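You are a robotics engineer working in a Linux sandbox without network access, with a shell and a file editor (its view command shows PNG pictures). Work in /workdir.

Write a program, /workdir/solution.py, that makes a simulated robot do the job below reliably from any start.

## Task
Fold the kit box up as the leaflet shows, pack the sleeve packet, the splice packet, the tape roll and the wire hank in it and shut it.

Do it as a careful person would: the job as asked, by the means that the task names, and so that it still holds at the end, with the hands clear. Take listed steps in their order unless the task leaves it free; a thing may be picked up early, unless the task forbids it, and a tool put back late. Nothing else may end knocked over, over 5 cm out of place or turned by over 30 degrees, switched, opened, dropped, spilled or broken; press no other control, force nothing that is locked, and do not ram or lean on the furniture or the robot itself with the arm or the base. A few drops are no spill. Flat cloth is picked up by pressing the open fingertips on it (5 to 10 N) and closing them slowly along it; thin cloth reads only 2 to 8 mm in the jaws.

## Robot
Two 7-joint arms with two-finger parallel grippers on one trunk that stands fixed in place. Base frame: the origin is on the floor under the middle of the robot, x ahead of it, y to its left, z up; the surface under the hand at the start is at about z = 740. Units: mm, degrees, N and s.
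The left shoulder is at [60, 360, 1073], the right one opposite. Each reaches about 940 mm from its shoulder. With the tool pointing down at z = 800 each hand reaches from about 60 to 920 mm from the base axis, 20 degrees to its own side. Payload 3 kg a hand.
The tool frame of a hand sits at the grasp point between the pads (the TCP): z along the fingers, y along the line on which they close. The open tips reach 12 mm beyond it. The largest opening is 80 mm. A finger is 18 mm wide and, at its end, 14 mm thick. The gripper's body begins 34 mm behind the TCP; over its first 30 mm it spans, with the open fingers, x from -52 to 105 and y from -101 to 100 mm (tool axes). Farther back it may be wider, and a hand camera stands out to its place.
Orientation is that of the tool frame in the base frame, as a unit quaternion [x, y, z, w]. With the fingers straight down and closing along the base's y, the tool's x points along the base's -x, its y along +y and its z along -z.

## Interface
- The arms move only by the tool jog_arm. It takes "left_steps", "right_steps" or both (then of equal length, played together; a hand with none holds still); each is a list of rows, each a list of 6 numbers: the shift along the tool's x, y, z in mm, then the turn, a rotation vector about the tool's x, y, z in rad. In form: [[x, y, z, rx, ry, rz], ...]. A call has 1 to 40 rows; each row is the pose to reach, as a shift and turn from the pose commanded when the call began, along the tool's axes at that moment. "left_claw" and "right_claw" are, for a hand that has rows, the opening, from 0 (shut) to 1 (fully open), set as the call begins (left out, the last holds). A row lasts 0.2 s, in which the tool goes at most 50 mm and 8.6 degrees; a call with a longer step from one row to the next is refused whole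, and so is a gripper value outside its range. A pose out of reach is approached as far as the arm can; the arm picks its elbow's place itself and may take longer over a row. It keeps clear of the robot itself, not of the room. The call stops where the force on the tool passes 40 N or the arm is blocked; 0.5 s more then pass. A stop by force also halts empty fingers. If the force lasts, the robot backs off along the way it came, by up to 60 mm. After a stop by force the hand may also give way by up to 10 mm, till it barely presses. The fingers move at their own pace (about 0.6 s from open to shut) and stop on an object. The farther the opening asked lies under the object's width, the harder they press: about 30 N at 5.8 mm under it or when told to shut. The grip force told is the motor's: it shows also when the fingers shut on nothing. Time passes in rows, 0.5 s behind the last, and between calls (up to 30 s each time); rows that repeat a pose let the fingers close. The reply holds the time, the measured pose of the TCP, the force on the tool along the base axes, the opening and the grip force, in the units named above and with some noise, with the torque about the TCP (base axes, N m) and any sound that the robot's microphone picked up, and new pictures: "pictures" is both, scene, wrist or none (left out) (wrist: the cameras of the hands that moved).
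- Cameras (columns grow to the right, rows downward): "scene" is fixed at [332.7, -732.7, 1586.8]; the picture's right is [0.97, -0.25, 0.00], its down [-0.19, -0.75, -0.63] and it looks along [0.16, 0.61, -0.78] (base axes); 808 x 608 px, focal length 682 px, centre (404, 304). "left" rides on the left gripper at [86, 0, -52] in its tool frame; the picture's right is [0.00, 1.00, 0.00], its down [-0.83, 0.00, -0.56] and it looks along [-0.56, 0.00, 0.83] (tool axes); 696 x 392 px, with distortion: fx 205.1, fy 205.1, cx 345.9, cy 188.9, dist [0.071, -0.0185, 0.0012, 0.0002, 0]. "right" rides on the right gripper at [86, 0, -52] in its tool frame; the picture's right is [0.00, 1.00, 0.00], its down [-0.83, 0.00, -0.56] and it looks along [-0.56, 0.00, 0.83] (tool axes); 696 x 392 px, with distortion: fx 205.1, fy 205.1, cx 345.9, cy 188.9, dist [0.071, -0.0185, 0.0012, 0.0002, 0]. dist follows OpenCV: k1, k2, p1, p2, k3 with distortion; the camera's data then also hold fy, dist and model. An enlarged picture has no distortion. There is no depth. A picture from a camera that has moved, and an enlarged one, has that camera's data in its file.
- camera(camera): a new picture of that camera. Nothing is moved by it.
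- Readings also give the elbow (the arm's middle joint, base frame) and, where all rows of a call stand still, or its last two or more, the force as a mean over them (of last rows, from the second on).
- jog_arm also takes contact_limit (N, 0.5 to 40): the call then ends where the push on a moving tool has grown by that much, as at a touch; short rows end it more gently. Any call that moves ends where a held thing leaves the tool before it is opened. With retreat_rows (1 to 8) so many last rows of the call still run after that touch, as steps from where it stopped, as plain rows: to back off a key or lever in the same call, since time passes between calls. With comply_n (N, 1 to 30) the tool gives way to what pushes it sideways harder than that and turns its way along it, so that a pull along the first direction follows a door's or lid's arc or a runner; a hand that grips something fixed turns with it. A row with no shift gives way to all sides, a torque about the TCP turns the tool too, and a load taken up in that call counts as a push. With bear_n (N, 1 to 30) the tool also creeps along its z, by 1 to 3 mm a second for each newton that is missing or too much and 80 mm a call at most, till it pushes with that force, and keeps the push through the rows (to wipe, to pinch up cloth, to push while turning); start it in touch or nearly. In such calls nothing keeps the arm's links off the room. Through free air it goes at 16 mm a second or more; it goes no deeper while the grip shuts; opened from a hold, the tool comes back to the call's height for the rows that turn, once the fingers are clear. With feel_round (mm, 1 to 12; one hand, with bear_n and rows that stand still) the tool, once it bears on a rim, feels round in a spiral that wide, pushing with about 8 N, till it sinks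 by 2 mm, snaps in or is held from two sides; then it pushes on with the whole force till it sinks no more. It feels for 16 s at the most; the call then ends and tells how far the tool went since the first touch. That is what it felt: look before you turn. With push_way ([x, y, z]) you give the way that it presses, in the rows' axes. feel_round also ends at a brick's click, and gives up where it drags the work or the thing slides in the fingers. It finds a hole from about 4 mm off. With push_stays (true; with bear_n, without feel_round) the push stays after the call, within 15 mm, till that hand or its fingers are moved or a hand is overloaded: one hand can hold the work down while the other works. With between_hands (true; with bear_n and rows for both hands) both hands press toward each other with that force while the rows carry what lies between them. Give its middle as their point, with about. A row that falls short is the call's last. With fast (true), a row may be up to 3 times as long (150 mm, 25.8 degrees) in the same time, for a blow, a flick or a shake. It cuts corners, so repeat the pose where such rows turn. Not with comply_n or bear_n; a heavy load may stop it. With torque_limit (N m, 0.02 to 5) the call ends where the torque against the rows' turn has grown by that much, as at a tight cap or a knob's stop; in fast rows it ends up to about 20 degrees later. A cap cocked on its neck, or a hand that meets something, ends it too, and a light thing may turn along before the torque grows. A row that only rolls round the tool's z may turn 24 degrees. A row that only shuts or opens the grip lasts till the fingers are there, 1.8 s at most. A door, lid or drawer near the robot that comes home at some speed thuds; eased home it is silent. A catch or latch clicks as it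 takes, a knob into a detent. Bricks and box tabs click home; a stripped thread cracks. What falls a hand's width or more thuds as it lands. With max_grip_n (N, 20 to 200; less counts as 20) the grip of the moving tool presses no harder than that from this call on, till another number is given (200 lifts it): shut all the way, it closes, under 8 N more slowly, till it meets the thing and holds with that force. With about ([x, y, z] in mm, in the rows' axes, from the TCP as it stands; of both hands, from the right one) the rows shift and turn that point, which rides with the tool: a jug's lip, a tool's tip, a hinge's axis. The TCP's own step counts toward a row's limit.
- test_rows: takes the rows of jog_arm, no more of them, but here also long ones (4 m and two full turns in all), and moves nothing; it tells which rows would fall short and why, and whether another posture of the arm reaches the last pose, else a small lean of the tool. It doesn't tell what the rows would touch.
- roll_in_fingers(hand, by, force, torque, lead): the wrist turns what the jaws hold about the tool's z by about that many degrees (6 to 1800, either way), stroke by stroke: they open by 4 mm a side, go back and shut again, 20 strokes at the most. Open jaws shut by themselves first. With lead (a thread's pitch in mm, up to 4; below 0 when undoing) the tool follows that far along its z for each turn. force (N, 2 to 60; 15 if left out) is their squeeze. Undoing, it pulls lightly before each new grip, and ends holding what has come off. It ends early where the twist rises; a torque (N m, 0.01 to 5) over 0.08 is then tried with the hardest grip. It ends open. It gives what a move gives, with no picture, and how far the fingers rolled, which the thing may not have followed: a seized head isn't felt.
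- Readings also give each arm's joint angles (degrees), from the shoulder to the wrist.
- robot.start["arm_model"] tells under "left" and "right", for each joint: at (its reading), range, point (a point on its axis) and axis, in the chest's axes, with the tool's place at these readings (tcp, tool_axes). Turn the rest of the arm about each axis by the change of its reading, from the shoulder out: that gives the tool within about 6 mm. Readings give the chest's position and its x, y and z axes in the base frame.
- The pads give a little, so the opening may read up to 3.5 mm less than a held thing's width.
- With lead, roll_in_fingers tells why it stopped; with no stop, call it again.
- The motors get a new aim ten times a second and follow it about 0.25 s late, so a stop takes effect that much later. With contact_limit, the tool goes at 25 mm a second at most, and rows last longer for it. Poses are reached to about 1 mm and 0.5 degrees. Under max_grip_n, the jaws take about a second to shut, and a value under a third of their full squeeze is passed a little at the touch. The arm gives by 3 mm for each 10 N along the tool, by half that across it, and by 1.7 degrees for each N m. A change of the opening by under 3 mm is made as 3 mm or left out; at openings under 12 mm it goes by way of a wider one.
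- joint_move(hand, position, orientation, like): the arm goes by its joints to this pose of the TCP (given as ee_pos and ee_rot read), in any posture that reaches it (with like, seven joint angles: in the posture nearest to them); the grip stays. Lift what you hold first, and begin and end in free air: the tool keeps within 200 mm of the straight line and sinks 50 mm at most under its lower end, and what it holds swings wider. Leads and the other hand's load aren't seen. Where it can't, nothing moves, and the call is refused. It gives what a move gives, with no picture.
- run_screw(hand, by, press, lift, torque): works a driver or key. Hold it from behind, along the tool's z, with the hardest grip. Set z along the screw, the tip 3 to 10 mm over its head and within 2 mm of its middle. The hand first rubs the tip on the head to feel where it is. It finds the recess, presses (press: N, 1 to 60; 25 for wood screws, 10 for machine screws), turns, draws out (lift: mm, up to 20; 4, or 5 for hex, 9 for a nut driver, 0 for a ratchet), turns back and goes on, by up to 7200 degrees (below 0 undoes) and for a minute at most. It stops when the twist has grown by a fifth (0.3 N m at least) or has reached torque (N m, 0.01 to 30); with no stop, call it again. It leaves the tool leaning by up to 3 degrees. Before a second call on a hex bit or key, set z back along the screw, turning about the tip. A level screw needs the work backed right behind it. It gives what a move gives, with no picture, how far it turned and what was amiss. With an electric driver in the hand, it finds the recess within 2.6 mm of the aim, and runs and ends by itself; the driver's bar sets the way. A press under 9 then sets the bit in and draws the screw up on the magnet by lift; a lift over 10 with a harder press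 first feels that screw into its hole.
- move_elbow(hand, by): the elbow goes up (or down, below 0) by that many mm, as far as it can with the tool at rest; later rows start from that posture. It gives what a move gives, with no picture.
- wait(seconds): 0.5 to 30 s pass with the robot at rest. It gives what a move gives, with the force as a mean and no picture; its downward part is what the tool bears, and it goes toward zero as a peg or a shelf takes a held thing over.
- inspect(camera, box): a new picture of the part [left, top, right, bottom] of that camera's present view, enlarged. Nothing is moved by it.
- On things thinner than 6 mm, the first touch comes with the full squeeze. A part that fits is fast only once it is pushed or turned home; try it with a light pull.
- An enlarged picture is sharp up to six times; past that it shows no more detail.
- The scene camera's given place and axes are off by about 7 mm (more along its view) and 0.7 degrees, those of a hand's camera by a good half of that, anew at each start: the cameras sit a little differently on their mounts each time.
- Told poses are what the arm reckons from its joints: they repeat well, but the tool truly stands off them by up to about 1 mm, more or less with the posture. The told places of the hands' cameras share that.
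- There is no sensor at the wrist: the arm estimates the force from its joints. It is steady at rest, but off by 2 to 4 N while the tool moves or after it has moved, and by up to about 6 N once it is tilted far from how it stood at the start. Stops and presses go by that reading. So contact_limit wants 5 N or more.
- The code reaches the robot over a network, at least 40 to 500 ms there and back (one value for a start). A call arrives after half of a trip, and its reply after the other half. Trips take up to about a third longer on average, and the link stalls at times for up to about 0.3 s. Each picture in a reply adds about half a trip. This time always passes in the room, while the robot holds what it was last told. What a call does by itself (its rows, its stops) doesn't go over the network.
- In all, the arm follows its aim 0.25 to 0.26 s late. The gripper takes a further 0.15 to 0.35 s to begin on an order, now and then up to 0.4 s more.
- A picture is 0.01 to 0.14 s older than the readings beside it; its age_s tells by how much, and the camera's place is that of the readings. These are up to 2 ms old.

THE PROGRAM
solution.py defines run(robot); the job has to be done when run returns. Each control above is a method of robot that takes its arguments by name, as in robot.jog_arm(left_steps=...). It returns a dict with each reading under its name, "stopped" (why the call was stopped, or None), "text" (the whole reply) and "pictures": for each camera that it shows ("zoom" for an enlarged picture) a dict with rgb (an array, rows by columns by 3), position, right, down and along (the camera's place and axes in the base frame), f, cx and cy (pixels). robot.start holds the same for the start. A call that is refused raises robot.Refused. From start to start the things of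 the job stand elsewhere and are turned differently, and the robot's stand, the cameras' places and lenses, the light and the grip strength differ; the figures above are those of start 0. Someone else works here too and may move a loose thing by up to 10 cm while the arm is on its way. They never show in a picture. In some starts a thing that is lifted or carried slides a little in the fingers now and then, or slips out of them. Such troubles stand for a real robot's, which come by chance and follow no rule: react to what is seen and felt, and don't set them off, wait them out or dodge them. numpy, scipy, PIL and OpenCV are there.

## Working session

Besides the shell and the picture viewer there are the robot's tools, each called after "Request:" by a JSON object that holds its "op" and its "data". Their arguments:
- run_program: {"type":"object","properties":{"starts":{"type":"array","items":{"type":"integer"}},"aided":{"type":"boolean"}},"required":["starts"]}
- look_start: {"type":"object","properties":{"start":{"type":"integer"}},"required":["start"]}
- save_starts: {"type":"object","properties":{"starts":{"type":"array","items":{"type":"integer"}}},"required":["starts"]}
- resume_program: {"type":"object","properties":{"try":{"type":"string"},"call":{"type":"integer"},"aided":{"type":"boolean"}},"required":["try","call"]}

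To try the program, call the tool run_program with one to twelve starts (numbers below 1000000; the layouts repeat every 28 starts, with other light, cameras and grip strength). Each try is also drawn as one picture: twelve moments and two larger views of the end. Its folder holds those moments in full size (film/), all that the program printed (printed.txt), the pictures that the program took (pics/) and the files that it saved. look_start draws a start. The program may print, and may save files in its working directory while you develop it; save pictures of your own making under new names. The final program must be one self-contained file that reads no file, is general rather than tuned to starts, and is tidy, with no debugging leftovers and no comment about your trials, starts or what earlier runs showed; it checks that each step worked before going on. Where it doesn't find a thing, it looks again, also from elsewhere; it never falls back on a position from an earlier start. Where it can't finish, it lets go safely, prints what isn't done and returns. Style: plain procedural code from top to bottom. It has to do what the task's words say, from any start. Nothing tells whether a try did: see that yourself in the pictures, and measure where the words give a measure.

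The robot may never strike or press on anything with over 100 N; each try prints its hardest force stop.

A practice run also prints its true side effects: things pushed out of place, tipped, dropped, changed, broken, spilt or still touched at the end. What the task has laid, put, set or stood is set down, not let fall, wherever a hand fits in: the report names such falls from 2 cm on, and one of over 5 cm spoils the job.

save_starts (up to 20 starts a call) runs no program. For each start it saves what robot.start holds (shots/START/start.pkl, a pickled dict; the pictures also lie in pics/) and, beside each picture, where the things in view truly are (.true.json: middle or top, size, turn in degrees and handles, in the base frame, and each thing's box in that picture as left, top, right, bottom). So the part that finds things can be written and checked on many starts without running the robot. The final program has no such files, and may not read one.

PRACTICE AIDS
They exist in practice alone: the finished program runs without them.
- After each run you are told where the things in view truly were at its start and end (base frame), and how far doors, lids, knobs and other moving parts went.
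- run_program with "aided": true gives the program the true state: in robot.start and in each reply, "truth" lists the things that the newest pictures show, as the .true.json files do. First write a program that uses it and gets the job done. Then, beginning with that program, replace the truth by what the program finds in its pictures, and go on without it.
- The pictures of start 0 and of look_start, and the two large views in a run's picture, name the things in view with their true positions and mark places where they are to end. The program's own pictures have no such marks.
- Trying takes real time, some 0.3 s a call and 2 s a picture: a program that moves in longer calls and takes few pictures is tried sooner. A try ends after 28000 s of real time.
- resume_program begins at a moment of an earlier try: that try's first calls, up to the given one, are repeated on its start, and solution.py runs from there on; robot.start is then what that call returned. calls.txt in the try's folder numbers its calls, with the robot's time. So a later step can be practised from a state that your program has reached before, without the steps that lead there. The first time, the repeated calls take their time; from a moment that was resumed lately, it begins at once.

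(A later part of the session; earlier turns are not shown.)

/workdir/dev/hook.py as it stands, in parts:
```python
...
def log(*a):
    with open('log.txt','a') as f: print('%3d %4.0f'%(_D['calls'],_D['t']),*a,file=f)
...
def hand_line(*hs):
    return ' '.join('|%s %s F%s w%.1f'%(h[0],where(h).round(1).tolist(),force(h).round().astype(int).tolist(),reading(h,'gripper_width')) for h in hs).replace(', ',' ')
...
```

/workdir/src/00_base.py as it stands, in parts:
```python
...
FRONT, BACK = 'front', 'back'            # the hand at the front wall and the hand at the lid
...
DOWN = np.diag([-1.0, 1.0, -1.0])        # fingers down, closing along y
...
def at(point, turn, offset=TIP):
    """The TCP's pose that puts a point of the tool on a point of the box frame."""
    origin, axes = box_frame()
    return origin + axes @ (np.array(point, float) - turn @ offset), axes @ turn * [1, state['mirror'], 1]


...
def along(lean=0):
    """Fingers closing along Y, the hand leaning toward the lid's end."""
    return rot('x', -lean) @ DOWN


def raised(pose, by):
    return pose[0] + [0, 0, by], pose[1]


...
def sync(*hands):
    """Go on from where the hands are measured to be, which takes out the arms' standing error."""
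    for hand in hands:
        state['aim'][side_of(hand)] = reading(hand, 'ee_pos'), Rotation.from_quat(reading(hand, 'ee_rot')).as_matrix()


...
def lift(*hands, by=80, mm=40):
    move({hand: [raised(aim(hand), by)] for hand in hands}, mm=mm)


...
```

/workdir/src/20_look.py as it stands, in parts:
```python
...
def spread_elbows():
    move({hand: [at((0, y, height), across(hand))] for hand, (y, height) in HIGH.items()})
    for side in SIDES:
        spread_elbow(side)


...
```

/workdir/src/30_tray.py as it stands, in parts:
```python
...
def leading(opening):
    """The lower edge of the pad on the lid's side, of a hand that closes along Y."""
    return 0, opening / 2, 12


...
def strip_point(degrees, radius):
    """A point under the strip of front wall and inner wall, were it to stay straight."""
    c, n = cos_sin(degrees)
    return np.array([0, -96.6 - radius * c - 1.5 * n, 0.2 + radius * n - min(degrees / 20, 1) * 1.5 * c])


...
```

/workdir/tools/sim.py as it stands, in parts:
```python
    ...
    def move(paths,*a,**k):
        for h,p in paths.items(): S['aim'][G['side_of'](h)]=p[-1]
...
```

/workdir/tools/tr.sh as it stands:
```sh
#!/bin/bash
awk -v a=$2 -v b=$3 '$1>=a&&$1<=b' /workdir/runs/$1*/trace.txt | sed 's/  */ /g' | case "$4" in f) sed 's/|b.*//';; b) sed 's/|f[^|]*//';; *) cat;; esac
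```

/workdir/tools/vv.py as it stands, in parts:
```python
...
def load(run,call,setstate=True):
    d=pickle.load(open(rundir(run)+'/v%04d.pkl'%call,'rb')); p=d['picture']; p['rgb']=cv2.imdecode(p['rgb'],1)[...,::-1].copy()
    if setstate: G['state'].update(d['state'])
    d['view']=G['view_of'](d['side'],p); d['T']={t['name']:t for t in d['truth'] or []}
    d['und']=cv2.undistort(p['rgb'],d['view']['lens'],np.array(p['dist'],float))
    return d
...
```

```bash
cd /workdir; cat dev/hook.py; awk '$1>=303 && $1<=312' runs/071_start154/joints.txt | cut -c1-260; sed -n 303,313p runs/071_start154/calls.txt | cut -c1-600
```

```text
# ================= development hooks (not part of the final program)
import pickle as _pk, traceback as _tb, time as _tm
_D=dict(calls=0,truth={},n=0,log=[],seen={},t=0,depth=0)
_NAMES={'Ls':'left side','Rs':'right side','Lf':'left front ear','Rf':'right front ear','Lb':'left back ear','Rb':'right back ear','F':'front wall','T':'wall top','I':'inner wall','B':'back wall','L':'lid','Lw':'left lid wing','Rw':'right lid wing','Fl':'lid flap'}
def log(*a):
    with open('log.txt','a') as f: print('%3d %4.0f'%(_D['calls'],_D['t']),*a,file=f)
def truth_line():
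    T=_D['truth']; o=[]
    for k,v in _NAMES.items():
        t=T.get('kit box '+v)
        if t and abs(t['now']-_D['seen'].get(k,0))>=1: _D['seen'][k]=t['now']; o.append('%s=%.0f'%(k,t['now']))
    t=T.get('kit box')
    if t and 'model' in state:
        d=np.array([*t['centre'][:2],wrap(t['yaw'],180)])-state['model']['place']
        o.append('d[%.0f %.0f %.0f]'%tuple(d)+(' tilt%.0f'%t['tilt'] if t.get('tilt',0)>1 else ''))
    return ' '.join(o)
def hand_line(*hs):
    return ' '.join('|%s %s F%s w%.1f'%(h[0],where(h).round(1).tolist(),force(h).round().astype(int).tolist(),reading(h,'gripper_width')) for h in hs).replace(', ',' ')
class _Spy:
    def __init__(s,r): s.r=r; s.start=r.start; s.Refused=r.Refused
    def __getattr__(s,name):
        def call(**k):
            _D['calls']+=1; r=getattr(s.r,name)(**k); _D['t']=r.get('time_s',_D['t'])
            for t in r.get('truth') or []: _D['truth'][t['name']]=t
            if r.get('stopped'): log('  STOP',r['stopped'].replace('the force on the tool ','')[11:62])
            for key in r:
                if 'out of reach' in key: log('  SHORT',key[:5],r[key])
            for l in r['text'].split('\n'):
                if l.startswith('heard'): log('  SOUND',l[:80])
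            if name=='camera':
                _D['n']+=1; p=dict(r['pictures'][k['camera']]); p['rgb']=cv2.imencode('.png',p['rgb'][...,::-1])[1]
                _pk.dump(dict(side=k['camera'],picture=p,truth=r.get('truth'),state={a:b for a,b in state.items() if a not in('robot','reply','bin')}),open('v%04d.pkl'%_D['calls'],'wb'))
            elif 'left_ee_pos' in r and 'model' in state:
                old=state.get('reply'); state['reply']=r
                with open('trace.txt','a') as f: print(_D['calls'],'%.0f'%_D['t'],[x.name for x in _tb.extract_stack() if x.name not in('call','move','wrapped','lift','wait')][-1],truth_trace(),hand_line(FRONT,BACK),file=f)
                with open('joints.txt','a') as f: print(_D['calls'],*[_short(np.array(r[h+k])) for h in SIDES for k in('_joint angles','_elbow')],file=f)
                state['reply']=old
            return r
        return call
def truth_trace():
    keep=_D['seen']; _D['seen']=_D.setdefault('seen2',{}); o=truth_line(); _D['seen']=keep; return o
def _short(a): return str(np.round(a).astype(int).tolist()).replace(',','') if isinstance(a,np.ndarray) else str(a) if isinstance(a,(str,int)) else '%.1f'%a if isinstance(a,float) else ''
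def _wrap(name,after=None,ckpt=False):
    f=globals().get(name)
    if not f: return
    def wrapped(*a,**k):
        if ckpt: _D['step']=name; _ckpt(name)
        try: r=f(*a,**k)
        except Exception as e:
            if not getattr(e,'told',0): log('  FAIL',name,*map(_short,a),repr(e)[:140],truth_line(),hand_line(FRONT,BACK)); e.told=1
            raise
        log(name,*map(_short,a),after(r,*a,**k) if after else '',truth_line()); return r
    globals()[name]=wrapped
def _ckpt(name):
    s={a:b for a,b in state.items() if a not in('robot','reply')}
    _pk.dump(s,open('c%04d_%s.pkl'%(_D['calls'],name),'wb'))
def _thing(r,views,name):
    t=_D['truth'].get(name); p=state['things'].get(name)
    return 'MISS' if not r else _short(p)+(' err'+_short(np.array([*(t['centre'][:2]-p[:2]),wrap(t['yaw']-p[2],180)*(name!='tape roll')])) if t else '')
def _look(r,*scans,**k): c,t=overlap(r); return ' '.join('%s:%.0f'%(n[:6] if isinstance(n,str) else n[0]+''.join('%+d'%i for i in n[1:]),fold(n)) for s in scans for n in s)+' n%d %.1f%%'%(_D.get('agree',0),100*t/c)
_fit=fit_box
def fit_box(*a,**k): _D['agree']=_fit(*a,**k); return _D['agree']
_STEPS=['lay_out','raise_sides','turn_ears_in','lock_front','shape_lid','pack','shut_lid']
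_wrap('find_thing',_thing); _wrap('look',_look); _wrap('choose_grasp',lambda r,*a:str(r and np.round(r).tolist()))
_wrap('survey',lambda r:'%s edge %s ends %s leaf %s'%(_short(state['model']['place']),state['edge'],_short(np.array(state['ends'])),_short(np.array(state['leaflet']))))
_wrap('calibrate',lambda r:'%s %s %s n%d'%(*[state['model'][k].round(1).tolist() for k in('place','left','right')],_D['agree']))
for _n in 'drag_clear carry_blank pick put_aside let_go lever lift_side bend_side twist_ear lift_front roll_front snap_tabs raise_back twist_wing fold_flap bend_wing pack_thing prop_lid crease_lid tuck press_lid'.split(): _wrap(_n)
_wrap('grip_tray',lambda r:'w%.1f'%reading(FRONT,'gripper_width'))
for _n in _STEPS: _wrap(_n,ckpt=True)
_att=attempt
def attempt(*a): _ckpt(_D.get('step','lay_out')); return _att(*a)
_run=run
def run(robot):
    robot=_Spy(robot)
    for t in robot.start.get('truth') or []: _D['truth'][t['name']]=t
    todo=_STEPS[_STEPS.index(_FROM):_STEPS.index(_TO)+1]
    for n in _STEPS:
        if n not in todo: globals()[n]=lambda:None
    if not _STATE:
        if _CODE: globals()['lay_out']=lambda:exec(_CODE,globals())
        return _run(robot)
    import base64,zlib; state['clicks']=0; state['cast']=dict.fromkeys(SIDES,np.zeros(2))
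    state.update(_pk.loads(zlib.decompress(base64.b64decode(_STATE))),robot=robot); _D['calls']=_CALL
    state['reply']=robot.wait(seconds=.5)
    if _CODE: return exec(_CODE,globals())
    for n in todo: globals()[n]()
303 [-1 43 24 115 -8 20 -64] [332 331 1252] [12 38 8 115 -22 31 36] [311 -297 1272]
304 [-1 43 24 115 -8 20 -64] [332 331 1252] [12 38 8 115 -22 31 36] [312 -297 1272]
305 [-1 43 24 115 -9 20 -64] [331 331 1252] [5 37 13 117 -17 28 30] [311 -319 1278]
306 [-1 43 24 115 -9 20 -64] [331 331 1252] [5 37 13 117 -17 28 29] [311 -320 1278]
307 [-1 43 24 115 -9 20 -65] [332 331 1252] [4 37 14 118 -17 27 28] [311 -323 1279]
308 [-1 43 24 115 -9 20 -65] [332 331 1252] [12 36 8 115 -22 33 36] [306 -298 1279]
309 [-2 43 24 115 -8 22 -65] [332 333 1253] [11 36 8 116 -22 32 35] [306 -301 1280]
310 [-1 43 24 115 -9 20 -65] [332 333 1252] [11 36 8 115 -22 33 36] [306 -299 1279]
311 [-1 44 25 115 -8 20 -65] [333 331 1250] [7 35 10 118 -20 29 31] [306 -316 1283]
312 [-1 44 25 115 -8 20 -65] [333 331 1250] [8 36 9 118 -20 28 32] [309 -313 1278]
303 564.1 s jog_arm
304 570.8 s wait
305 572.6 s jog_arm
306 574.2 s jog_arm
307 575.4 s jog_arm
308 576.6 s jog_arm
309 577.6 s jog_arm
310 579.1 s jog_arm
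311 581.9 s jog_arm
312 584.7 s jog_arm
313 585.7 s jog_arm
```

```bash
cd /workdir; for r in runs/05[2-9]* runs/06* runs/07*; do [ -f $r/log.txt ] || continue; grep "STOP.*limit" $r/log.txt | while read n t rest; do echo "$(basename $r) $n $(echo $rest | cut -c6-55) :: $(awk -v n=$n '$1==n{print $3}' $r/trace.txt)"; done; done; ls runs | awk -F_ '$1>=60' | wc -l
```

```text
053_start3 42 row 7 (left hand): passed its limit at 40 N (the r :: drag
053_start3 55 row 3 (left hand): passed its limit at 40 N (the r :: drag
053_start3 69 row 2 (left hand): passed its limit at 40 N (the r :: drag
053_start3 83 row 1 (left hand): passed its limit at 40 N (the r :: drag
055_start3 321 row 15 (right hand): passed its limit at 67 N (the :: grip_tray
055_start3 328 row 15 (right hand): passed its limit at 55 N (the :: grip_tray
055_start3 335 row 15 (right hand): passed its limit at 47 N (the :: grip_tray
058_start3 264 row 3 (left hand): passed its limit at 40 N (the r :: snap_tabs
059_start12 301 row 4 (right hand): passed its limit at 40 N (the  :: snap_tabs
060_start33 316 row 4 (right hand): passed its limit at 55 N (the  :: grip_tray
060_start33 324 row 4 (right hand): passed its limit at 54 N (the  :: grip_tray
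060_start33 332 row 4 (right hand): passed its limit at 48 N (the  :: grip_tray
061_start33 246 row 2 (left hand): passed its limit at 40 N (the r :: snap_tabs
061_start33 354 row 6 (right hand): passed its limit at 40 N (the  :: press
067_start112 568 row 5 (left hand): passed its limit at 56 N (the r :: tuck
067_start119 284 row 4 (right hand): passed its limit at 44 N (the  :: roll_front
071_start123 240 row 4 (right hand): passed its limit at 56 N (the  :: lift_front
071_start127 255 row 4 (right hand): passed its limit at 40 N (the  :: lift_front
071_start154 309 row 3 (left hand): passed its limit at 103 N (the  :: snap_tabs
27
```

```bash
cd /workdir; for r in runs/06[6-7]* runs/07*; do [ -f $r/trace.txt ] || continue; n=$(grep -m1 snap_tabs $r/trace.txt | cut -d' ' -f1); [ -z "$n" ] && continue; echo $r; bash tools/tr.sh $(basename $r) $((n-1)) $((n+1)) | cut -c1-170 | sed 's/L[sf]=[0-9]* //g;s/R[sf]=[0-9]* //g;s/ w79..$//;s/snap_tabs//;s/roll_front//'; done 2>&1 | head -70
```

```text
runs/066_start113
268 529  d[1 3 0] |f [0.6 -90.5 16.2] F[1 -3 2] w18.9 |b [1.5 175.6 5.1] F[-3 3 24] w80.0
269 530  T=75 I=88 B=-0 d[1 3 0] |f [-0.3 -93.0 18.0] F[0 5 0] w29.1 |b [1.6 175.5 5.1] F[-3 4 23] w80.0
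270 532  F=90 T=70 I=110 d[2 2 0] |f [0.9 -96.2 18.9] F[-2 -8 5] w10.6 |b [1.8 175.8 5.1] F[-2 3 24] w80.0
runs/066_start149
283 520  T=92 I=70 d[3 0 -0] |f [0.7 -87.7 16.4] F[1 3 3] w22.0 |b [1.3 174.4 5.2] F[-3 3 18] w80.0
284 521  d[3 -1 -0] |f [0.2 -92.0 18.3] F[-1 4 4] w32.2 |b [1.3 174.0 5.2] F[-3 2 18] w80.0
285 523  T=69 I=111 d[4 0 -0] |f [1.2 -94.7 18.8] F[-1 -8 7] w10.7 |b [1.7 174.5 5.2] F[-3 3 18] w80.0
runs/066_start50
290 520  T=84 I=82 d[-1 -1 -0] |f [-0.4 -89.2 14.2] F[2 2 2] w20.7 |b [1.6 174.2 5.0] F[-4 2 20]
291 521  I=79 d[0 -2 -0] |f [-0.0 -91.6 16.3] F[0 3 1] w31.1 |b [1.7 173.9 5.0] F[-4 1 20]
292 523  F=90 T=69 I=111 d[1 -1 -0] |f [1.2 -95.5 17.9] F[1 -9 4] w10.6 |b [2.0 174.5 4.9] F[-1 2 18]
runs/067_start112
264 590  T=95 I=66 d[1 -3 -0] |f [0.8 -88.1 15.6] F[0 7 -1] w24.7 |b [1.6 175.7 4.6] F[-3 0 18]
265 591  T=88 I=69 d[2 -3 -0] |f [0.7 -90.4 18.6] F[1 4 -1] w35.0 |b [1.6 175.2 4.4] F[-2 -2 17]
266 593  F=90 T=70 I=110 B=-0 d[2 0 -0] |f [1.8 -94.6 19.2] F[1 -13 6] w11.0 |b [1.9 177.3 4.7] F[-3 5 18]
runs/067_start114
272 560  d[1 0 0] |f [0.0 -88.8 15.9] F[-1 -1 0] w19.1 |b [0.8 175.7 4.7] F[-6 2 23]
273 562  d[1 0 0] |f [-0.2 -93.5 17.6] F[0 0 0] w29.2 |b [0.8 175.7 4.7] F[-6 2 23]
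274 564  d[1 0 0] |f [-0.3 -90.7 18.1] F[0 -1 0] w0.0 |b [0.8 175.7 4.7] F[-6 2 23]
runs/067_start116
272 514  T=94 I=67 d[0 0 -0] |f [0.1 -86.9 16.1] F[-1 4 1] w22.7 |b [1.2 174.7 4.9] F[-7 0 23]
273 515  d[0 0 -0] |f [0.1 -90.7 18.0] F[-1 3 -1] w33.0 |b [1.3 174.5 4.9] F[-6 -1 22]
274 517  F=90 T=70 I=110 d[1 0 -0] |f [1.1 -93.7 18.8] F[-1 -10 4] w10.9 |b [2.0 175.0 5.0] F[-6 1 22]
runs/067_start119
313 656  T=91 I=71 d[0 0 1] |f [-0.0 -87.1 16.5] F[-2 1 -1] w22.2 |b [0.6 174.5 5.0] F[-5 1 22] w80.0
314 658  T=87 I=73 B=-0 d[1 -1 1] |f [0.0 -91.4 18.5] F[-2 2 2] w32.3 |b [0.7 174.2 5.0] F[-5 1 21] w80.0
315 659  F=90 T=69 I=111 d[1 0 1] |f [0.5 -94.1 19.7] F[-3 -11 5] w10.6 |b [1.2 175.3 4.9] F[-3 2 21] w80.0
runs/067_start61
254 480  T=87 I=77 d[1 -1 0] |f [-0.1 -88.8 16.5] F[0 1 0] w21.0 |b [1.5 175.1 4.9] F[-4 5 19]
255 481  I=76 d[1 -2 -1] |f [0.3 -92.6 18.9] F[1 3 1] w31.4 |b [1.7 174.8 4.8] F[-5 3 20]
256 483  F=90 T=69 I=111 d[2 -1 -1] |f [0.0 -95.0 18.3] F[0 -12 5] w10.6 |b [2.1 175.3 5.0] F[-4 5 20]
runs/071_start120
276 517  d[1 -1 -0] |f [0.6 -88.5 15.5] F[1 -1 -1] w19.1 |b [0.7 175.3 4.9] F[-6 5 24]
277 518  d[1 -1 -0] |f [0.8 -93.2 18.0] F[1 -1 -2] w29.2 |b [0.7 175.3 5.0] F[-6 5 24]
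278 520  d[1 -1 -0] |f [0.3 -90.5 17.7] F[0 -2 -1] w0.0 |b [0.8 175.3 4.9] F[-6 5 24]
runs/071_start123
279 506  T=84 I=82 d[1 0 -1] |f [-0.2 -88.3 16.9] F[0 0 0] w19.8 |b [0.7 174.3 5.1] F[-3 0 25] w80.0
280 507  d[1 0 -1] |f [-0.2 -92.8 17.8] F[-1 3 -1] w30.1 |b [0.7 174.3 5.1] F[-3 1 25] w80.0
281 509  F=90 T=69 I=111 d[1 1 -1] |f [-0.0 -93.7 18.7] F[0 -7 3] w10.8 |b [1.0 174.7 5.1] F[-2 1 25] w80.0
runs/071_start127
291 524  T=92 I=69 B=1 L=1 d[1 -1 -0] tilt2 |f [0.8 -86.7 17.1] F[4 6 -1] w23.9 |b [0.7 174.3 4.9] F[2 0 18] w80.0
292 526  T=88 L=0 d[1 -1 -0] |f [-0.5 -90.1 18.4] F[1 3 0] w34.5 |b [0.7 174.1 4.9] F[2 0 18] w80.0
293 527  F=90 T=71 I=101 d[1 -0 -0] |f [0.2 -92.2 18.9] F[0 -12 5] w16.6 |b [0.7 174.5 4.9] F[1 2 20] w80.0
runs/071_start136
260 495  T=81 I=86 d[1 1 -1] |f [1.0 -89.2 16.9] F[1 -1 0] w19.3 |b [1.1 175.1 4.8] F[0 4 20] w80.0
261 497  d[1 1 -1] |f [0.7 -92.7 18.4] F[-2 2 1] w29.7 |b [1.1 175.1 4.8] F[0 4 20] w80.0
262 498  F=90 T=70 I=111 d[1 1 0] |f [1.8 -94.3 18.4] F[0 -9 3] w10.7 |b [1.4 175.6 4.9] F[0 5 20] w80.0
runs/071_start146
284 538  T=92 I=70 d[2 -1 0] |f [-0.8 -87.8 16.4] F[1 2 2] w22.0 |b [1.3 174.7 5.0] F[-4 0 22]
285 539  I=69 d[2 -1 0] |f [-1.0 -92.1 18.5] F[1 4 0] w32.2 |b [1.5 174.5 5.0] F[-4 1 22]
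286 540  F=90 T=69 I=111 d[2 -1 0] |f [-0.1 -94.8 18.8] F[-2 -8 4] w10.5 |b [1.9 174.9 5.1] F[-4 2 20]
runs/071_start154
307 575  T=91 I=71 d[2 1 -0] |f [-0.4 -87.2 16.1] F[1 4 3] w21.8 |b [1.2 174.6 4.9] F[-2 1 21]
308 577  T=88 I=74 d[2 1 -0] |f [0.3 -91.4 17.6] F[2 5 1] w32.2 |b [1.2 174.4 5.0] F[-2 0 20]
309 578  F=90 T=72 I=108 d[3 5 -0] |f [1.3 -90.2 18.8] F[0 0 4] w10.4 |b [3.1 177.0 6.1] F[3 -1 2]
```

```bash
cd /workdir; for r in 067_start114 071_start120 071_start123 071_start127 071_start136 071_start146 071_start154; do for n in $(grep lift_front runs/$r/trace.txt | cut -d' ' -f1 | awk 'NR%3==2' | head -1); do echo $r; bash tools/tr.sh $r $((n-5)) $((n+1)) f | sed 's/L[sf]=[0-9]* //g;s/R[sf]=[0-9]* //g;s/ w[0-9.]* $//;s/lift_front//;s/lean_on//'; done; done 2>&1
```

```text
067_start114
248 507 carry_edge d[-0 0 -1] |f [-0.2 -252.9 0.5] F[-1 -2 0]
249 510  d[-0 0 -1] |f [-0.6 -247.3 0.5] F[-2 -7 3]
250 511  F=1 d[-0 0 -1] |f [-0.2 -246.9 3.7] F[0 -6 0]
251 512  F=5 T=4 I=4 d[-0 0 -1] |f [0.1 -244.7 10.3] F[0 -7 0]
252 514  F=9 T=9 I=8 d[-0 0 -1] |f [0.8 -238.6 18.0] F[0 -6 -1]
253 518  F=5 T=1 I=-1 d[1 0 -1] |f [-0.2 -187.1 76.6] F[0 0 -2]
254 521  d[1 0 -1] |f [-0.1 -250.9 10.1] F[-1 -1 0]
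071_start120
252 468 carry_edge d[-0 -1 -0] |f [0.0 -252.6 0.8] F[-1 1 2]
253 469  d[-0 -1 -0] |f [0.2 -246.9 0.8] F[1 -7 1]
254 470  F=1 d[-0 -1 -0] |f [0.3 -247.1 3.8] F[2 -4 -2]
255 471  F=5 T=4 I=3 d[-0 -1 -0] |f [0.6 -244.6 9.7] F[0 -7 -1]
256 473  F=7 T=10 I=9 d[-0 -1 -0] |f [0.6 -238.6 18.2] F[-1 -8 0]
257 476  F=4 T=5 I=-1 d[-0 -1 -0] |f [0.6 -187.1 76.3] F[1 0 -2]
258 480  d[-0 -1 -0] |f [0.0 -251.1 10.3] F[0 0 -1]
071_start123
235 426  d[-0 0 0] |f [0.1 -246.2 0.5] F[0 -2 0]
236 427  d[-0 0 0] |f [0.0 -245.6 0.8] F[0 -6 0]
237 428  F=2 B=0 d[-0 0 -1] |f [-0.4 -245.4 4.0] F[1 -5 -1]
238 429  F=3 T=1 B=2 d[-0 0 -1] tilt2 |f [-0.1 -243.9 9.8] F[1 -3 1]
239 430  F=8 T=9 I=8 B=-0 d[-0 0 -1] |f [-0.4 -236.7 18.2] F[-1 -6 1]
240 432  Lb=89 F=0 T=0 I=0 d[-0 13 -1] |f [-0.1 -227.1 26.1] F[-1 0 0]
241 433 let_go d[-0 13 -1] |f [0.0 -227.4 26.3] F[-1 1 0]
071_start127
250 445  d[1 -0 0] |f [0.6 -246.9 0.4] F[2 -4 3]
251 446  d[1 -0 0] |f [0.5 -245.6 0.4] F[1 -8 3]
252 447  F=2 d[1 -0 0] |f [0.7 -245.4 4.0] F[-1 -8 0]
253 448  F=4 T=2 I=2 B=1 d[1 -0 0] |f [0.4 -244.5 9.2] F[0 -6 1]
254 450  F=8 T=9 I=8 B=-0 d[1 -0 0] |f [0.5 -238.0 17.7] F[-1 -7 2]
255 451  F=0 T=0 I=0 d[1 11 -1] |f [0.9 -229.5 24.9] F[1 2 -2]
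256 452 let_go d[1 11 -1] |f [0.7 -229.9 25.1] F[-1 2 -1]
071_start136
237 447  d[-0 -0 -1] |f [0.8 -246.8 0.8] F[1 -5 2]
238 447  d[-0 -0 -1] |f [0.7 -246.5 1.2] F[1 -8 0]
239 448  F=2 d[-0 1 -1] |f [0.4 -246.0 4.7] F[-1 -7 0]
240 450  F=4 T=2 I=2 d[-0 1 -1] |f [0.1 -244.4 9.7] F[-1 -9 0]
241 451  F=9 T=7 I=7 d[-0 1 -1] |f [0.5 -238.8 17.3] F[-1 -8 0]
242 455  F=42 T=19 I=14 d[-0 1 -1] |f [0.9 -189.1 78.8] F[1 -6 4]
243 458  F=15 T=5 I=0 d[-0 1 -1] |f [-0.1 -250.4 10.3] F[1 -2 1]
071_start146
259 488 carry_edge d[1 -1 0] |f [0.1 -252.7 0.4] F[-1 -2 1]
260 489  d[1 -1 0] |f [0.4 -245.8 0.3] F[1 -5 2]
261 490  F=1 d[1 -1 0] |f [0.2 -245.1 3.4] F[-2 -5 -1]
262 491  F=3 B=2 d[1 -1 0] tilt2 |f [0.8 -243.6 10.4] F[2 -7 0]
263 493  F=9 T=8 I=7 B=-0 d[1 -1 0] |f [0.9 -237.6 17.9] F[0 -7 -1]
264 496  F=47 T=10 I=9 B=2 d[2 -1 0] tilt2 |f [0.8 -186.7 75.1] F[1 -3 0]
265 500  F=20 T=1 I=1 B=-0 d[2 -1 0] |f [0.8 -250.9 10.0] F[0 0 0]
071_start154
283 527 carry_edge d[1 1 -0] |f [0.0 -252.9 0.2] F[0 1 2]
284 528  d[1 1 -0] |f [0.2 -246.0 0.3] F[0 -3 2]
285 529  F=1 d[2 1 -0] |f [0.2 -245.7 3.8] F[1 -4 0]
286 530  B=2 d[2 2 -0] tilt2 |f [0.1 -244.5 9.3] F[-1 -4 1]
287 532  F=9 T=7 I=7 B=0 d[2 2 -0] |f [0.8 -238.1 17.3] F[-1 -4 2]
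288 536  F=42 T=21 I=13 d[2 2 -0] |f [0.9 -187.7 77.7] F[2 -2 4]
289 539  F=15 T=6 I=0 d[2 2 -0] |f [0.4 -250.4 10.4] F[0 0 1]
```

```bash
cd /workdir; for r in 067_start114 071_start120 071_start123 071_start127 071_start136 071_start146 071_start154 067_start116 067_start119 067_start112 067_start61 066_start149 066_start50; do for n in $(grep lift_front runs/$r/trace.txt | cut -d' ' -f1 | awk 'NR%3==2' | head -1); do echo $r $(grep calibrate runs/$r/log.txt | tail -1 | cut -c20-42); awk -v a=$((n-1)) -v b=$n '$1>=a && $1<=b' runs/$r/joints.txt | sed 's/\[[^]]*\] \[[^]]*\] //'; done; done 2>&1 | paste - - - ; python - <<'E'
import pickle,glob
s=pickle.load(open(glob.glob('/workdir/shots/*/start.pkl')[0],'rb'))
print([j['range'] for j in s['arm_model']['right']['joints']] if 'joints' in s['arm_model']['right'] else s['arm_model']['right'])
E
```

```text
067_start114 [435.8, -80.6, 0.4] [-3	252 [-58 30 47 155 -10 9 -6] [222 -505 1317]	253 [-68 22 68 158 -4 14 1] [186 -470 1354]
071_start120 [459.1, -80.2, 0.3] [0.	256 [-56 32 46 151 -13 11 -2] [232 -506 1310]	257 [-64 25 64 154 -9 16 5] [199 -477 1344]
071_start123 [448.7, -81.9, 0.3] [0.	239 [-57 31 46 153 -12 10 -3] [226 -506 1314]	240 [-70 40 55 152 -13 15 -8] [205 -562 1285]
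071_start127 [458.2, -81.9, 0.1] [-2	254 [-56 31 46 153 -10 10 -4] [228 -504 1313]	255 [-68 38 54 152 -9 13 -10] [210 -551 1291]
071_start136 [560.4, -81.3, 0.2] [0.	241 [-42 37 38 132 -3 21 -7] [276 -484 1285]	242 [-42 29 45 135 0 25 -2] [249 -452 1323]
071_start146 [611.0, -81.4, 0.2] [1.	263 [-20 37 20 120 18 29 -22] [305 -419 1280]	264 [-17 29 23 123 18 31 -14] [279 -394 1313]
071_start154 [609.4, -82.2, 0.0] [-1	287 [-32 39 31 123 4 26 -12] [297 -459 1274]	288 [-31 31 36 125 6 29 -6] [273 -433 1309]
067_start116 [559.4, -81.8, 0.2] [-0	253 [-42 37 38 133 -4 20 -6] [273 -484 1287]	254 [-43 28 46 136 0 24 -1] [248 -453 1323]
067_start119 [559.3, -81.9, -0.2] [-	274 [-37 39 35 126 -3 25 -10] [289 -474 1275]	275 [-37 31 42 129 0 28 -5] [265 -447 1312]
067_start112 [523.0, -79.3, 0.3] [-0	245 [-49 36 43 140 -12 17 -1] [257 -503 1291]	246 [-53 28 55 142 -7 21 4] [229 -472 1329]
067_start61 [560.8, -80.4, 0.1] [0.	234 [-42 36 38 134 -4 20 -6] [273 -482 1288]	235 [-42 28 46 136 0 24 -1] [248 -452 1323]
066_start149 [531.5, -81.7, -0.2] [1	264 [-43 35 39 137 -1 18 -10] [265 -482 1296]	265 [-46 27 49 140 1 22 -3] [236 -454 1331]
066_start50 [607.5, -80.3, 0.2] [-1	271 [-11 36 12 118 27 31 -28] [310 -392 1281]	272 [-8 28 14 121 25 34 -20] [279 -370 1315]
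{'at': [4.23, -7.21, 4.5, 135.03, 0.69, 52.18, 8.19], 'range': [[-164.0, 164.0], [-99.0, 99.0], [-164.0, 164.0], [6.0, 174.0], [-164.0, 164.0], [-33.0, 179.0], [-209.0, 119.0]], 'point': [[60.0, -360.0, 0.0], [60.0, -360.0, 0.0], [20.4, -362.9, 313.5], [101.3, -350.5, 323.8], [451.4, -298.6, 153.4], [451.4, -298.6, 153.4], [538.4, -286.0, 46.4]], 'axis': [[0.0, 0.0, 1.0], [-0.0738, 0.9973, 0.0], [-0.1252, -0.0093, 0.9921], [-0.1511, 0.9885, -0.0098], [0.7815, 0.1134, -0.6135], [-0.1438, 0.9896, -0.0003], [-0.0003, -0.0003, -1.0]], 'slides': [False, False, False, False, False, False, False], 'tcp': [538.4, -286.0, -53.6], 'tool_axes': [[-1.0, -0.0013, 0.0003], [-0.0013, 1.0, -0.0003], [-0.0003, -0.0003, -1.0]]}
```

```bash
cd /workdir; for r in 071_start123 071_start120; do echo $r; n=$(grep lift_front runs/$r/trace.txt | cut -d' ' -f1 | head -1); join <(awk -v a=$((n-7)) -v b=$((n+46)) '$1>=a && $1<=b{print $1,$3}' runs/$r/trace.txt) <(sed 's/\[[^]]*\] \[[^]]*\] //' runs/$r/joints.txt | awk -v a=$((n-7)) '$1>=a') | grep -E "lift_front|lean_on|carry_edge|roll_front" | awk 'NR<=24' | paste - - ; done
```

```text
071_start123
232 lift_front [-21 8 21 156 -11 17 9] [185 -375 1374]	233 carry_edge [-11 21 8 152 -25 7 20] [250 -384 1337]
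234 carry_edge [-10 22 7 152 -26 6 21] [256 -383 1334]	235 lean_on [-8 23 7 152 -26 6 22] [256 -379 1333]
236 lean_on [-8 22 6 152 -26 6 22] [256 -378 1334]	237 lean_on [-16 22 13 153 -22 6 18] [253 -395 1334]
238 lean_on [-37 25 31 153 -16 8 6] [243 -445 1330]	239 lean_on [-57 31 46 153 -12 10 -3] [226 -506 1314]
240 lift_front [-70 40 55 152 -13 15 -8] [205 -562 1285]	251 lift_front [-51 14 49 155 -32 19 26] [188 -420 1367]
252 carry_edge [-34 26 28 149 -56 14 44] [250 -444 1325]	253 carry_edge [-33 27 27 148 -57 14 46] [255 -443 1322]
254 lean_on [-32 27 27 148 -57 14 47] [257 -440 1321]	255 lean_on [-32 27 26 148 -57 14 47] [257 -439 1321]
256 lean_on [-36 27 29 149 -54 12 43] [252 -450 1322]	257 lean_on [-36 27 29 149 -54 13 43] [253 -449 1321]
258 lean_on [-49 31 39 150 -46 11 30] [241 -491 1312]	259 lean_on [-65 38 50 151 -40 13 19] [219 -549 1287]
260 lift_front [-72 33 67 154 -33 18 23] [194 -524 1321]	261 lift_front [-47 29 37 150 -48 12 33] [240 -480 1318]
262 roll_front [-63 31 67 154 -31 16 30] [214 -494 1328]	263 roll_front [-36 25 52 149 -37 16 47] [244 -414 1337]
264 roll_front [-33 26 49 148 -38 16 49] [251 -408 1334]	265 roll_front [-30 26 47 147 -39 16 50] [253 -402 1333]
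071_start120
250 lift_front [-23 10 23 154 -13 17 11] [190 -379 1372]	251 carry_edge [-12 22 10 151 -27 8 22] [254 -387 1335]
252 carry_edge [-11 23 9 150 -28 7 23] [259 -385 1331]	253 lean_on [-10 23 9 150 -27 8 24] [260 -382 1331]
254 lean_on [-18 24 15 151 -24 8 19] [256 -400 1331]	255 lean_on [-36 26 31 151 -17 8 8] [248 -446 1326]
256 lean_on [-56 32 46 151 -13 11 -2] [232 -506 1310]	257 lift_front [-64 25 64 154 -9 16 5] [199 -477 1344]
258 lift_front [-33 25 27 151 -21 8 12] [248 -435 1330]	259 roll_front [-56 24 64 153 -6 14 11] [212 -454 1346]
260 roll_front [-24 21 42 149 -17 14 32] [236 -378 1347]	261 roll_front [-20 22 40 148 -18 13 34] [243 -372 1343]
262 roll_front [-17 21 37 147 -20 14 36] [243 -366 1343]	263 roll_front [-10 21 31 146 -25 16 41] [244 -351 1343]
264 roll_front [-9 22 29 146 -26 15 42] [251 -349 1338]	265 roll_front [-7 24 26 145 -28 14 43] [259 -347 1332]
266 roll_front [0 25 20 143 -32 16 49] [263 -331 1328]	273 roll_front [7 26 14 141 -38 19 55] [268 -313 1320]
274 roll_front [0 25 20 143 -32 16 49] [263 -330 1327]	275 roll_front [0 25 20 143 -32 16 48] [264 -332 1327]
276 roll_front [0 25 20 144 -32 15 48] [264 -333 1327]	289 lift_front [-7 9 9 154 -6 17 6] [191 -362 1372]
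290 carry_edge [-4 22 4 151 -15 7 13] [254 -367 1336]	291 carry_edge [-3 23 4 151 -15 6 14] [259 -366 1332]
```

```bash
cd /workdir; ls runs/071_start123/*lock* runs/071_start127/*lock* runs/071_start120/*lock* runs/067_start114/*lock*; cat tools/build.py; cat src/40_lid.py
```

```text
runs/067_start114/c0241_lock_front.pkl
runs/067_start114/c0280_lock_front.pkl
runs/067_start114/c0328_lock_front.pkl
runs/071_start120/c0244_lock_front.pkl
runs/071_start120/c0284_lock_front.pkl
runs/071_start120/c0333_lock_front.pkl
runs/071_start123/c0227_lock_front.pkl
runs/071_start123/c0246_lock_front.pkl
runs/071_start123/c0294_lock_front.pkl
runs/071_start127/c0242_lock_front.pkl
runs/071_start127/c0261_lock_front.pkl
runs/071_start127/c0307_lock_front.pkl
"""build.py final | build.py dev [TO] | build.py resume RUN CKPT [TO] [code]"""
import sys,glob,base64,zlib,os
src=''.join(open(f).read() for f in sorted(glob.glob('/workdir/src/*.py'))); a=sys.argv[1:]
if a[0]!='final':
    fr,to,st,call,code='lay_out','shut_lid','',0,''
    if a[0]=='resume':
        d=glob.glob('/workdir/runs/%s*'%a[1])[0]; f=sorted(glob.glob(d+('/c%04d_*.pkl'%int(a[2]) if a[2].isdigit() else '/c[0-9]*_%s.pkl'%a[2])))[-1 if a[2].isdigit() else 0]; call=int(os.path.basename(f)[1:5]); fr=os.path.basename(f)[6:-4]
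        st=base64.b64encode(zlib.compress(open(f,'rb').read())).decode(); print('resume',os.path.basename(d),call); a=a[2:]
        if len(a)>2: code=a[2]
    elif len(a)>2: code=a[2]
    if len(a)>1: to=a[1]
    src+='\n_FROM,_TO,_STATE,_CALL,_CODE=%r\n'%((fr,to,st,call,code),)+open('/workdir/dev/hook.py').read()
open('/workdir/solution.py','w').write(src); compile(src,'s','exec')


# ---------------------------------------------------------------- the back wall, the wings and the flap

def lid_point(back, lid, radius, out=0):
    """A point that far from the lid's crease and that far outside its middle plane."""
    return np.array([0, 96.6, 1.5]) + rot('x', back) @ [0, 53, 0] + rot('x', back + lid) @ [0, radius, -out]


def flap_point(back, lid, flap, radius, out=0):
    return lid_point(back, lid, 183.1) + rot('x', back + lid + flap) @ [0, radius, -out]


def lid_slope():
    return fold('back wall') + fold('lid')


def tipped(point, turn, degrees):
    """A pose on the tray when that is tipped up about its front edge."""
    edge = np.array([0, -98.1, 0])
    return at(edge + rot('x', degrees) @ (point - edge), rot('x', degrees) @ turn)


def front_grip(tip=0):
    return tipped(np.array([0, -93.3, 34]), DOWN, tip)


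def flap_grip(back, flap, radius=20, lid=0, tip=0):
    return tipped(flap_point(back, lid, flap, radius), along(90 - back - lid - flap), tip)


def move_tray(place):
    """Carry the tray by its front wall, a little off the table."""
    start, path = state['model']['place'], []
    lift(FRONT, by=TABLE + 46.5 - aim(FRONT)[0][2], mm=1.5)
    for share in np.linspace(0.25, 1, 4):
        expect({'place': start + share * (place - start)})
        path.append(raised(front_grip(), 0.5))
    move({FRONT: path}, mm=6, deg=2.5)
    lift(FRONT, by=-4.5, mm=1.5)


def release_tray():
    """Let go of the front wall and press its tabs home again, since the pinch draws them up a little."""
    move({FRONT: still(FRONT, 4) + [at((0, -93, 16), DOWN)]}, mm=6, jaws={FRONT: 30})
    press_wall_top(-93, DOWN, TIP, 20)
    wait(3)
    move({FRONT: [at((0, -93, z), DOWN) for z in (10, 20, 100)]}, mm=15)


def raise_back():
    """Tip the tray so that the flap can be pinched in the air, and stand the back wall up by it."""
    move({BACK: [at((0, 380, 270), along(20)), flap_grip(-5, 0, 100, tip=30)]}, jaws={BACK: 76})
    move({FRONT: [front_grip(tip) for tip in (0, 10, 20, 30)]}, deg=2.5)
    move({BACK: [flap_grip(-5, 0, tip=30)]}, mm=20)
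    move({BACK: still(BACK, 1)}, jaws={BACK: 0}, max_grip_n=200)
    if reading(BACK, 'gripper_width') < 1:
        move({BACK: [flap_grip(-5, 0, 100, tip=30)]})
        move({FRONT: [front_grip(tip) for tip in (20, 10, 0)]}, deg=2.5)
        raise RuntimeError('the flap was missed')
    shares = np.arange(1, 9) / 8
    move({BACK: [flap_grip(95 * share - 5, 0, 20 + share, tip=30 - 30 * share) for share in shares],
          FRONT: [raised(front_grip(30 - 30 * share), -4 * share) for share in shares]}, mm=15)
    wait(5)
    move({BACK: [flap_grip(back, 0, 21) for back in range(80, 35, -10)]}, mm=15)
    move({BACK: still(BACK, 4) + [flap_grip(40, 0, 85)]}, mm=20, jaws={BACK: 70})


def look_at_lid():
    wings = {('wing', s): [fold(('wing', s))] for s in (NEAR, FAR)}
    look({'back wall': range(0, 61, 5), 'lid': [0], 'flap': [0], **wings}, spots={BACK: (280, 270)})


def twist_wing(s):
    """Pinch a wing of the raised lid and turn it in past square."""
    back, lid = fold('back wall'), fold('lid')
    frame = rot('x', back + lid - 90)

    def pose(degrees):
        turn = frame @ rot('z', -s * degrees)
        return at(lid_point(back, lid, 148) + [s * 87, 0, 0] + turn @ [28 if s == FAR else -36, 0, 0],
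                  turn @ rot('y', 35 if s == FAR else -10) @ DOWN)

    clear = at(lid_point(back, lid, 267) + [s * 110, 0, 0], frame @ DOWN)
    move({BACK: [clear, backed_off(pose(0), 55)]}, jaws={BACK: 70})
    move({BACK: [pose(0)]}, mm=20)
    pinch(BACK, 0.8, 6)
    move({BACK: [pose(degrees) for degrees in np.linspace(0, 102, 8)]})
    wait(3)
    move({BACK: [pose(degrees) for degrees in (85, 70, 58)]})
    move({BACK: still(BACK, 4) + [backed_off(pose(58), 55), clear]}, mm=20, jaws={BACK: 30})
    expect({('wing', s): 57})


def fold_flap():
    """Pinch the flap and lay the lid down by it, so that the flap turns in past square."""
    back, lid = fold('back wall'), fold('lid')
    move({BACK: [flap_grip(back, 0, 100, lid)]}, jaws={BACK: 70})
    move({BACK: [flap_grip(back, 0, 20, lid)]}, mm=20)
    pinch(BACK, 0.8, 6)
    move({BACK: [flap_grip(back + share * (1 - back), 100 * share, 20, lid - share * lid) for share in np.linspace(0, 1, 8)]}, mm=12)
    release_tray()
    hold_lid_down()
    move({BACK: [flap_grip(1, flap) for flap in (85, 70, 58)]})
    move({BACK: still(BACK, 4) + [flap_grip(1, 58, 80)]}, mm=15, jaws={BACK: 30})
    expect({'flap': 58})
    leave_lid()


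def hold_lid_down():
    move({FRONT: [at((0, y, z), across(FRONT, 12)) for y, z in ((60, 130), (168, 100))]}, jaws={FRONT: 80})
    hold_down(FRONT, 0, 168, 24, lean=12)


def leave_lid():
    move({FRONT: [at((0, y, z), across(FRONT, 12)) for y, z in ((168, 10), (160, 30))]}, mm=8)
    move({FRONT: [at((0, 120, 110), across(FRONT, 12))]})


def crease_wings_and_flap():
    if reading(FRONT, 'gripper_width') > 14:
        grip_tray()
    square = work_place()
    square[0] = np.clip(square[0], min(480, square[0] + 45), max(550, state['edge'] + 105))
    move_tray(square)
    if lid_slope() < 18:
        raise_back()
    look_at_lid()
    for s in (FAR, NEAR):
        if fold(('wing', s)) < 35:
            # The wrist rolls less far one way, so the tray is turned to meet it.
            turned = s == NEAR
            if turned:
                move_tray(square + [30, 0, -20 * state['mirror']])
            twist_wing(s)
            if turned:
                move_tray(square)
            look_at_lid()
    fold_flap()


def bend_wing(s, again):
    """Bend a wing far past upright and hold it there."""
    def pose(degrees, lean):
        c, n = cos_sin(degrees)
        return at((s * (87 + 36 * c + 1.5 * n), 285, 1.5 + 36 * n - 1.5 * c), rot('y', lean * s) @ across(BACK), pad(BACK, s))

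    turn = rot('y', 10 * s) @ across(BACK)
    move({BACK: [at((s * 130, 300, 85), turn, pad(BACK, s))]})
    hold_lid_down()
    move({BACK: [at((s * 130, 285, z), turn, pad(BACK, s)) for z in (75, 26)]}, mm=25)
    move({BACK: [pose(*step) for step in ((50, 10), (65, 10), (80, 10), (95, 12), (110, 15), (125, 18), (140, 18), (156 + 3 * again, 18))]}, mm=5)
    wait(5 + 3 * again)
    move({BACK: [pose(*step) for step in ((135, 18), (110, 15), (85, 10), (65, 10))] + [at((s * 110, 285, 75), turn, pad(BACK, s))]}, mm=10)
    move({BACK: [at((0, 330, 150), across(BACK))]})
    leave_lid()


def look_from_above(*scans):
    """The lid's crease is either still straight or has taken a fold."""
    creased = [{'back wall': [degrees], 'lid': range(32, 93, 5)} for degrees in (32, 50, 69, 88)]
    look(*scans, spots=HIGH, either=[{'back wall': range(0, 61, 5), 'lid': [0]}] + creased)


def shape_lid():
    creases = [('wing', FAR), ('wing', NEAR), 'flap']
    for _ in range(4):
        attempt(crease_wings_and_flap)
        look_from_above({'front wall': (90, 52)}, *({name: range(0, 91, 10)} for name in creases))
        if fold('front wall') < 70:
            lock_front()
        elif min(map(fold, creases)) > 35 and lid_slope() < 18:
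            break
    else:
        raise RuntimeError('the wings and the flap do not stay folded')
    expect({'front wall': 90})
    spread_elbows()
    for s in (FAR, NEAR):
        fold_until(('wing', s), 86, bend_wing)
```

```bash
cd /workdir; cat > /tmp/code.py <<'E'
for opening,mm,deg in ((50,6,8),(0,6,8),(50,6,1.5)):
    off=leading(opening+29)
    P=lambda *steps:[at(strip_point(d,r)+[0,-25,0],along(-l),off) for d,r,l in steps]
    move({FRONT:[at((0,-241,70),DOWN,off)]},jaws={FRONT:opening})
    move({FRONT:[raised(P((0,112,0))[0],6)]*2},mm=20); sync(FRONT)
    for st in ((3,112,3),(9,112,11),(17,111,21)): move({FRONT:P(st)},mm=6,deg=3)
    try:
        move({FRONT:P((28,107,33),(40,106.5,35),(50,105.5,28),(60,104.5,20))},mm=mm,deg=deg); log('ok',opening,deg)
    except RuntimeError as e: log('stop',opening,deg,hand_line(FRONT))
    lift(FRONT); spread_elbows()
E
python tools/build.py resume 071_start123 227 lock_front "$(cat /tmp/code.py)"; sed -n '/^def spread_elbow/,/^def [a-rt-z]/p' src/20_look.py | head -40
```

```text
resume 071_start123 227
def spread_elbow(side):
    """Bring an arm into a plain posture with its elbow a little outward, clear of the other arm."""
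    (x, y, _), turn = aim(side)
    inward = np.degrees(np.arctan2(360 - OUTWARD[side] * y, x - 60))
    if abs(reading(side, 'joint angles')[2] - 30) > 8:
        with contextlib.suppress(state['robot'].Refused):
            state['reply'] = state['robot'].joint_move(
                hand=side, position=reading(side, 'ee_pos').tolist(), orientation=reading(side, 'ee_rot').tolist(),
                like=[float(inward - 35), 0, 35, 135, 0, 50, float(inward + OUTWARD[side] * yaw_of(turn))])
            sync(side)


def spread_elbows():
    move({hand: [at((0, y, height), across(hand))] for hand, (y, height) in HIGH.items()})
    for side in SIDES:
        spread_elbow(side)


def calibrate():
```

Request:
{"op": "resume_program", "data": {"try": "071_start123", "call": 227, "aided": true}}

```text
start 123: the program ran to its end; ended at 477 s after 31 calls; force stops 1, the hardest at 59 N; side effects: none; picture: runs/072_start123/film.png
truly, at the start (base frame, mm): kit box middle [504.0, -26.0, 741.0], turned 1.0 degrees; sleeve packet middle [412.0, -335.0, 750.0], turned -104.0 degrees; kit box inside top [504.0, -25.0, 743.0], turned 1.0 degrees; splice packet middle [580.0, -404.0, 750.0], turned -16.0 degrees; tape roll middle [557.0, 466.0, 749.0], turned -26.0 degrees; wire hank middle [435.0, 527.0, 750.0], turned 151.0 degrees; kit box right front ear middle [625.0, -146.0, 741.0], turned to -0.0 degrees (shut 90.0, open 0.0); kit box inner wall middle [508.0, -209.0, 741.0], turned to -0.0 degrees (shut 90.0, open 0.0); kit box wall top middle [507.0, -179.0, 741.0], turned to -0.0 degrees (shut 90.0, open 0.0); kit box front wall middle [507.0, -149.0, 741.0], turned to -0.0 degrees (shut 90.0, open 0.0); kit box right side middle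 [622.0, -24.0, 741.0], turned to 0.0 degrees (shut 90.0, open 0.0); kit box right lid wing middle [606.0, 221.0, 741.0], turned to 0.0 degrees (shut 90.0, open 0.0); kit box left front ear middle [389.0, -151.0, 741.0], turned to -0.0 degrees (shut 90.0, open 0.0); leaflet middle [800.0, 22.0, 873.0], turned -105.0 degrees; kit box lid flap middle [496.0, 328.0, 741.0], turned to 0.0 degrees (shut 90.0, open 0.0); kit box lid middle [499.0, 215.0, 741.0], turned to 0.0 degrees (shut 90.0, open 0.0)
truly, at the end (base frame, mm): kit box middle [450.0, -85.0, 742.0], turned 2.0 degrees; sleeve packet middle [416.0, -439.0, 750.0], turned 180.0 degrees; kit box inside top [450.0, -83.0, 743.0], turned 2.0 degrees; splice packet middle [580.0, -404.0, 750.0], turned -16.0 degrees; tape roll middle [557.0, 466.0, 749.0], turned -26.0 degrees; wire hank middle [435.0, 527.0, 750.0], turned 151.0 degrees; kit box right front ear middle [519.0, -178.0, 772.0], turned to 87.2 degrees (shut 90.0, open 0.0); kit box left front ear middle [388.0, -180.0, 771.0], turned to 89.0 degrees (shut 90.0, open 0.0); kit box inner wall middle [455.0, -267.0, 742.0], turned to 0.2 degrees (shut 90.0, open 0.0); kit box wall top middle [454.0, -238.0, 742.0], turned to -0.1 degrees (shut 90.0, open 0.0); kit box lid flap middle [441.0, 270.0, 742.0], turned to 0.0 degrees (shut 90.0, open 0.0); kit box lid middle [444.0, 156.0, 741.0], turned to -0.0 degrees (shut 90.0, open 0.0); kit box front wall middle [453.0, -208.0, 742.0], turned to -0.1 degrees (shut 90.0, open 0.0); kit box left lid wing middle [336.0, 157.0, 742.0], turned to 1.3 degrees (shut 90.0, open 0.0); kit box right lid wing middle [552.0, 163.0, 742.0], turned to 1.3 degrees (shut 90.0, open 0.0); kit box left side middle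 [356.0, -87.0, 768.0], turned to 84.1 degrees (shut 90.0, open 0.0)
truly, parts that move: kit box right front ear turns from 90 (shut) to 0 (open) degrees: -0 at the start, -4 to 148.4 on the way, 87.2 at the end; kit box inner wall turns from 90 (shut) to 0 (open) degrees: -0 at the start, -0 to 0.4 on the way, 0.2 at the end; kit box wall top turns from 90 (shut) to 0 (open) degrees: -0 at the start, -0.1 to 0.6 on the way, -0.1 at the end; kit box front wall turns from 90 (shut) to 0 (open) degrees: -0 at the start, -0.5 to 1.3 on the way, -0.1 at the end; kit box right side turns from 90 (shut) to 0 (open) degrees: 0 at the start, -0.1 to 137.3 on the way, 81.7 at the end; kit box right lid wing turns from 90 (shut) to 0 (open) degrees: 0 at the start, 0 to 2.5 on the way, 1.3 at the end; kit box left front ear turns from 90 (shut) to 0 (open) degrees: -0 at the start, -10.4 to 151.3 on the way, 89 at the end; kit box lid flap turns from 90 (shut) to 0 (open) degrees: 0 at the start, 0 to 0.1 on the way, 0 at the end
```

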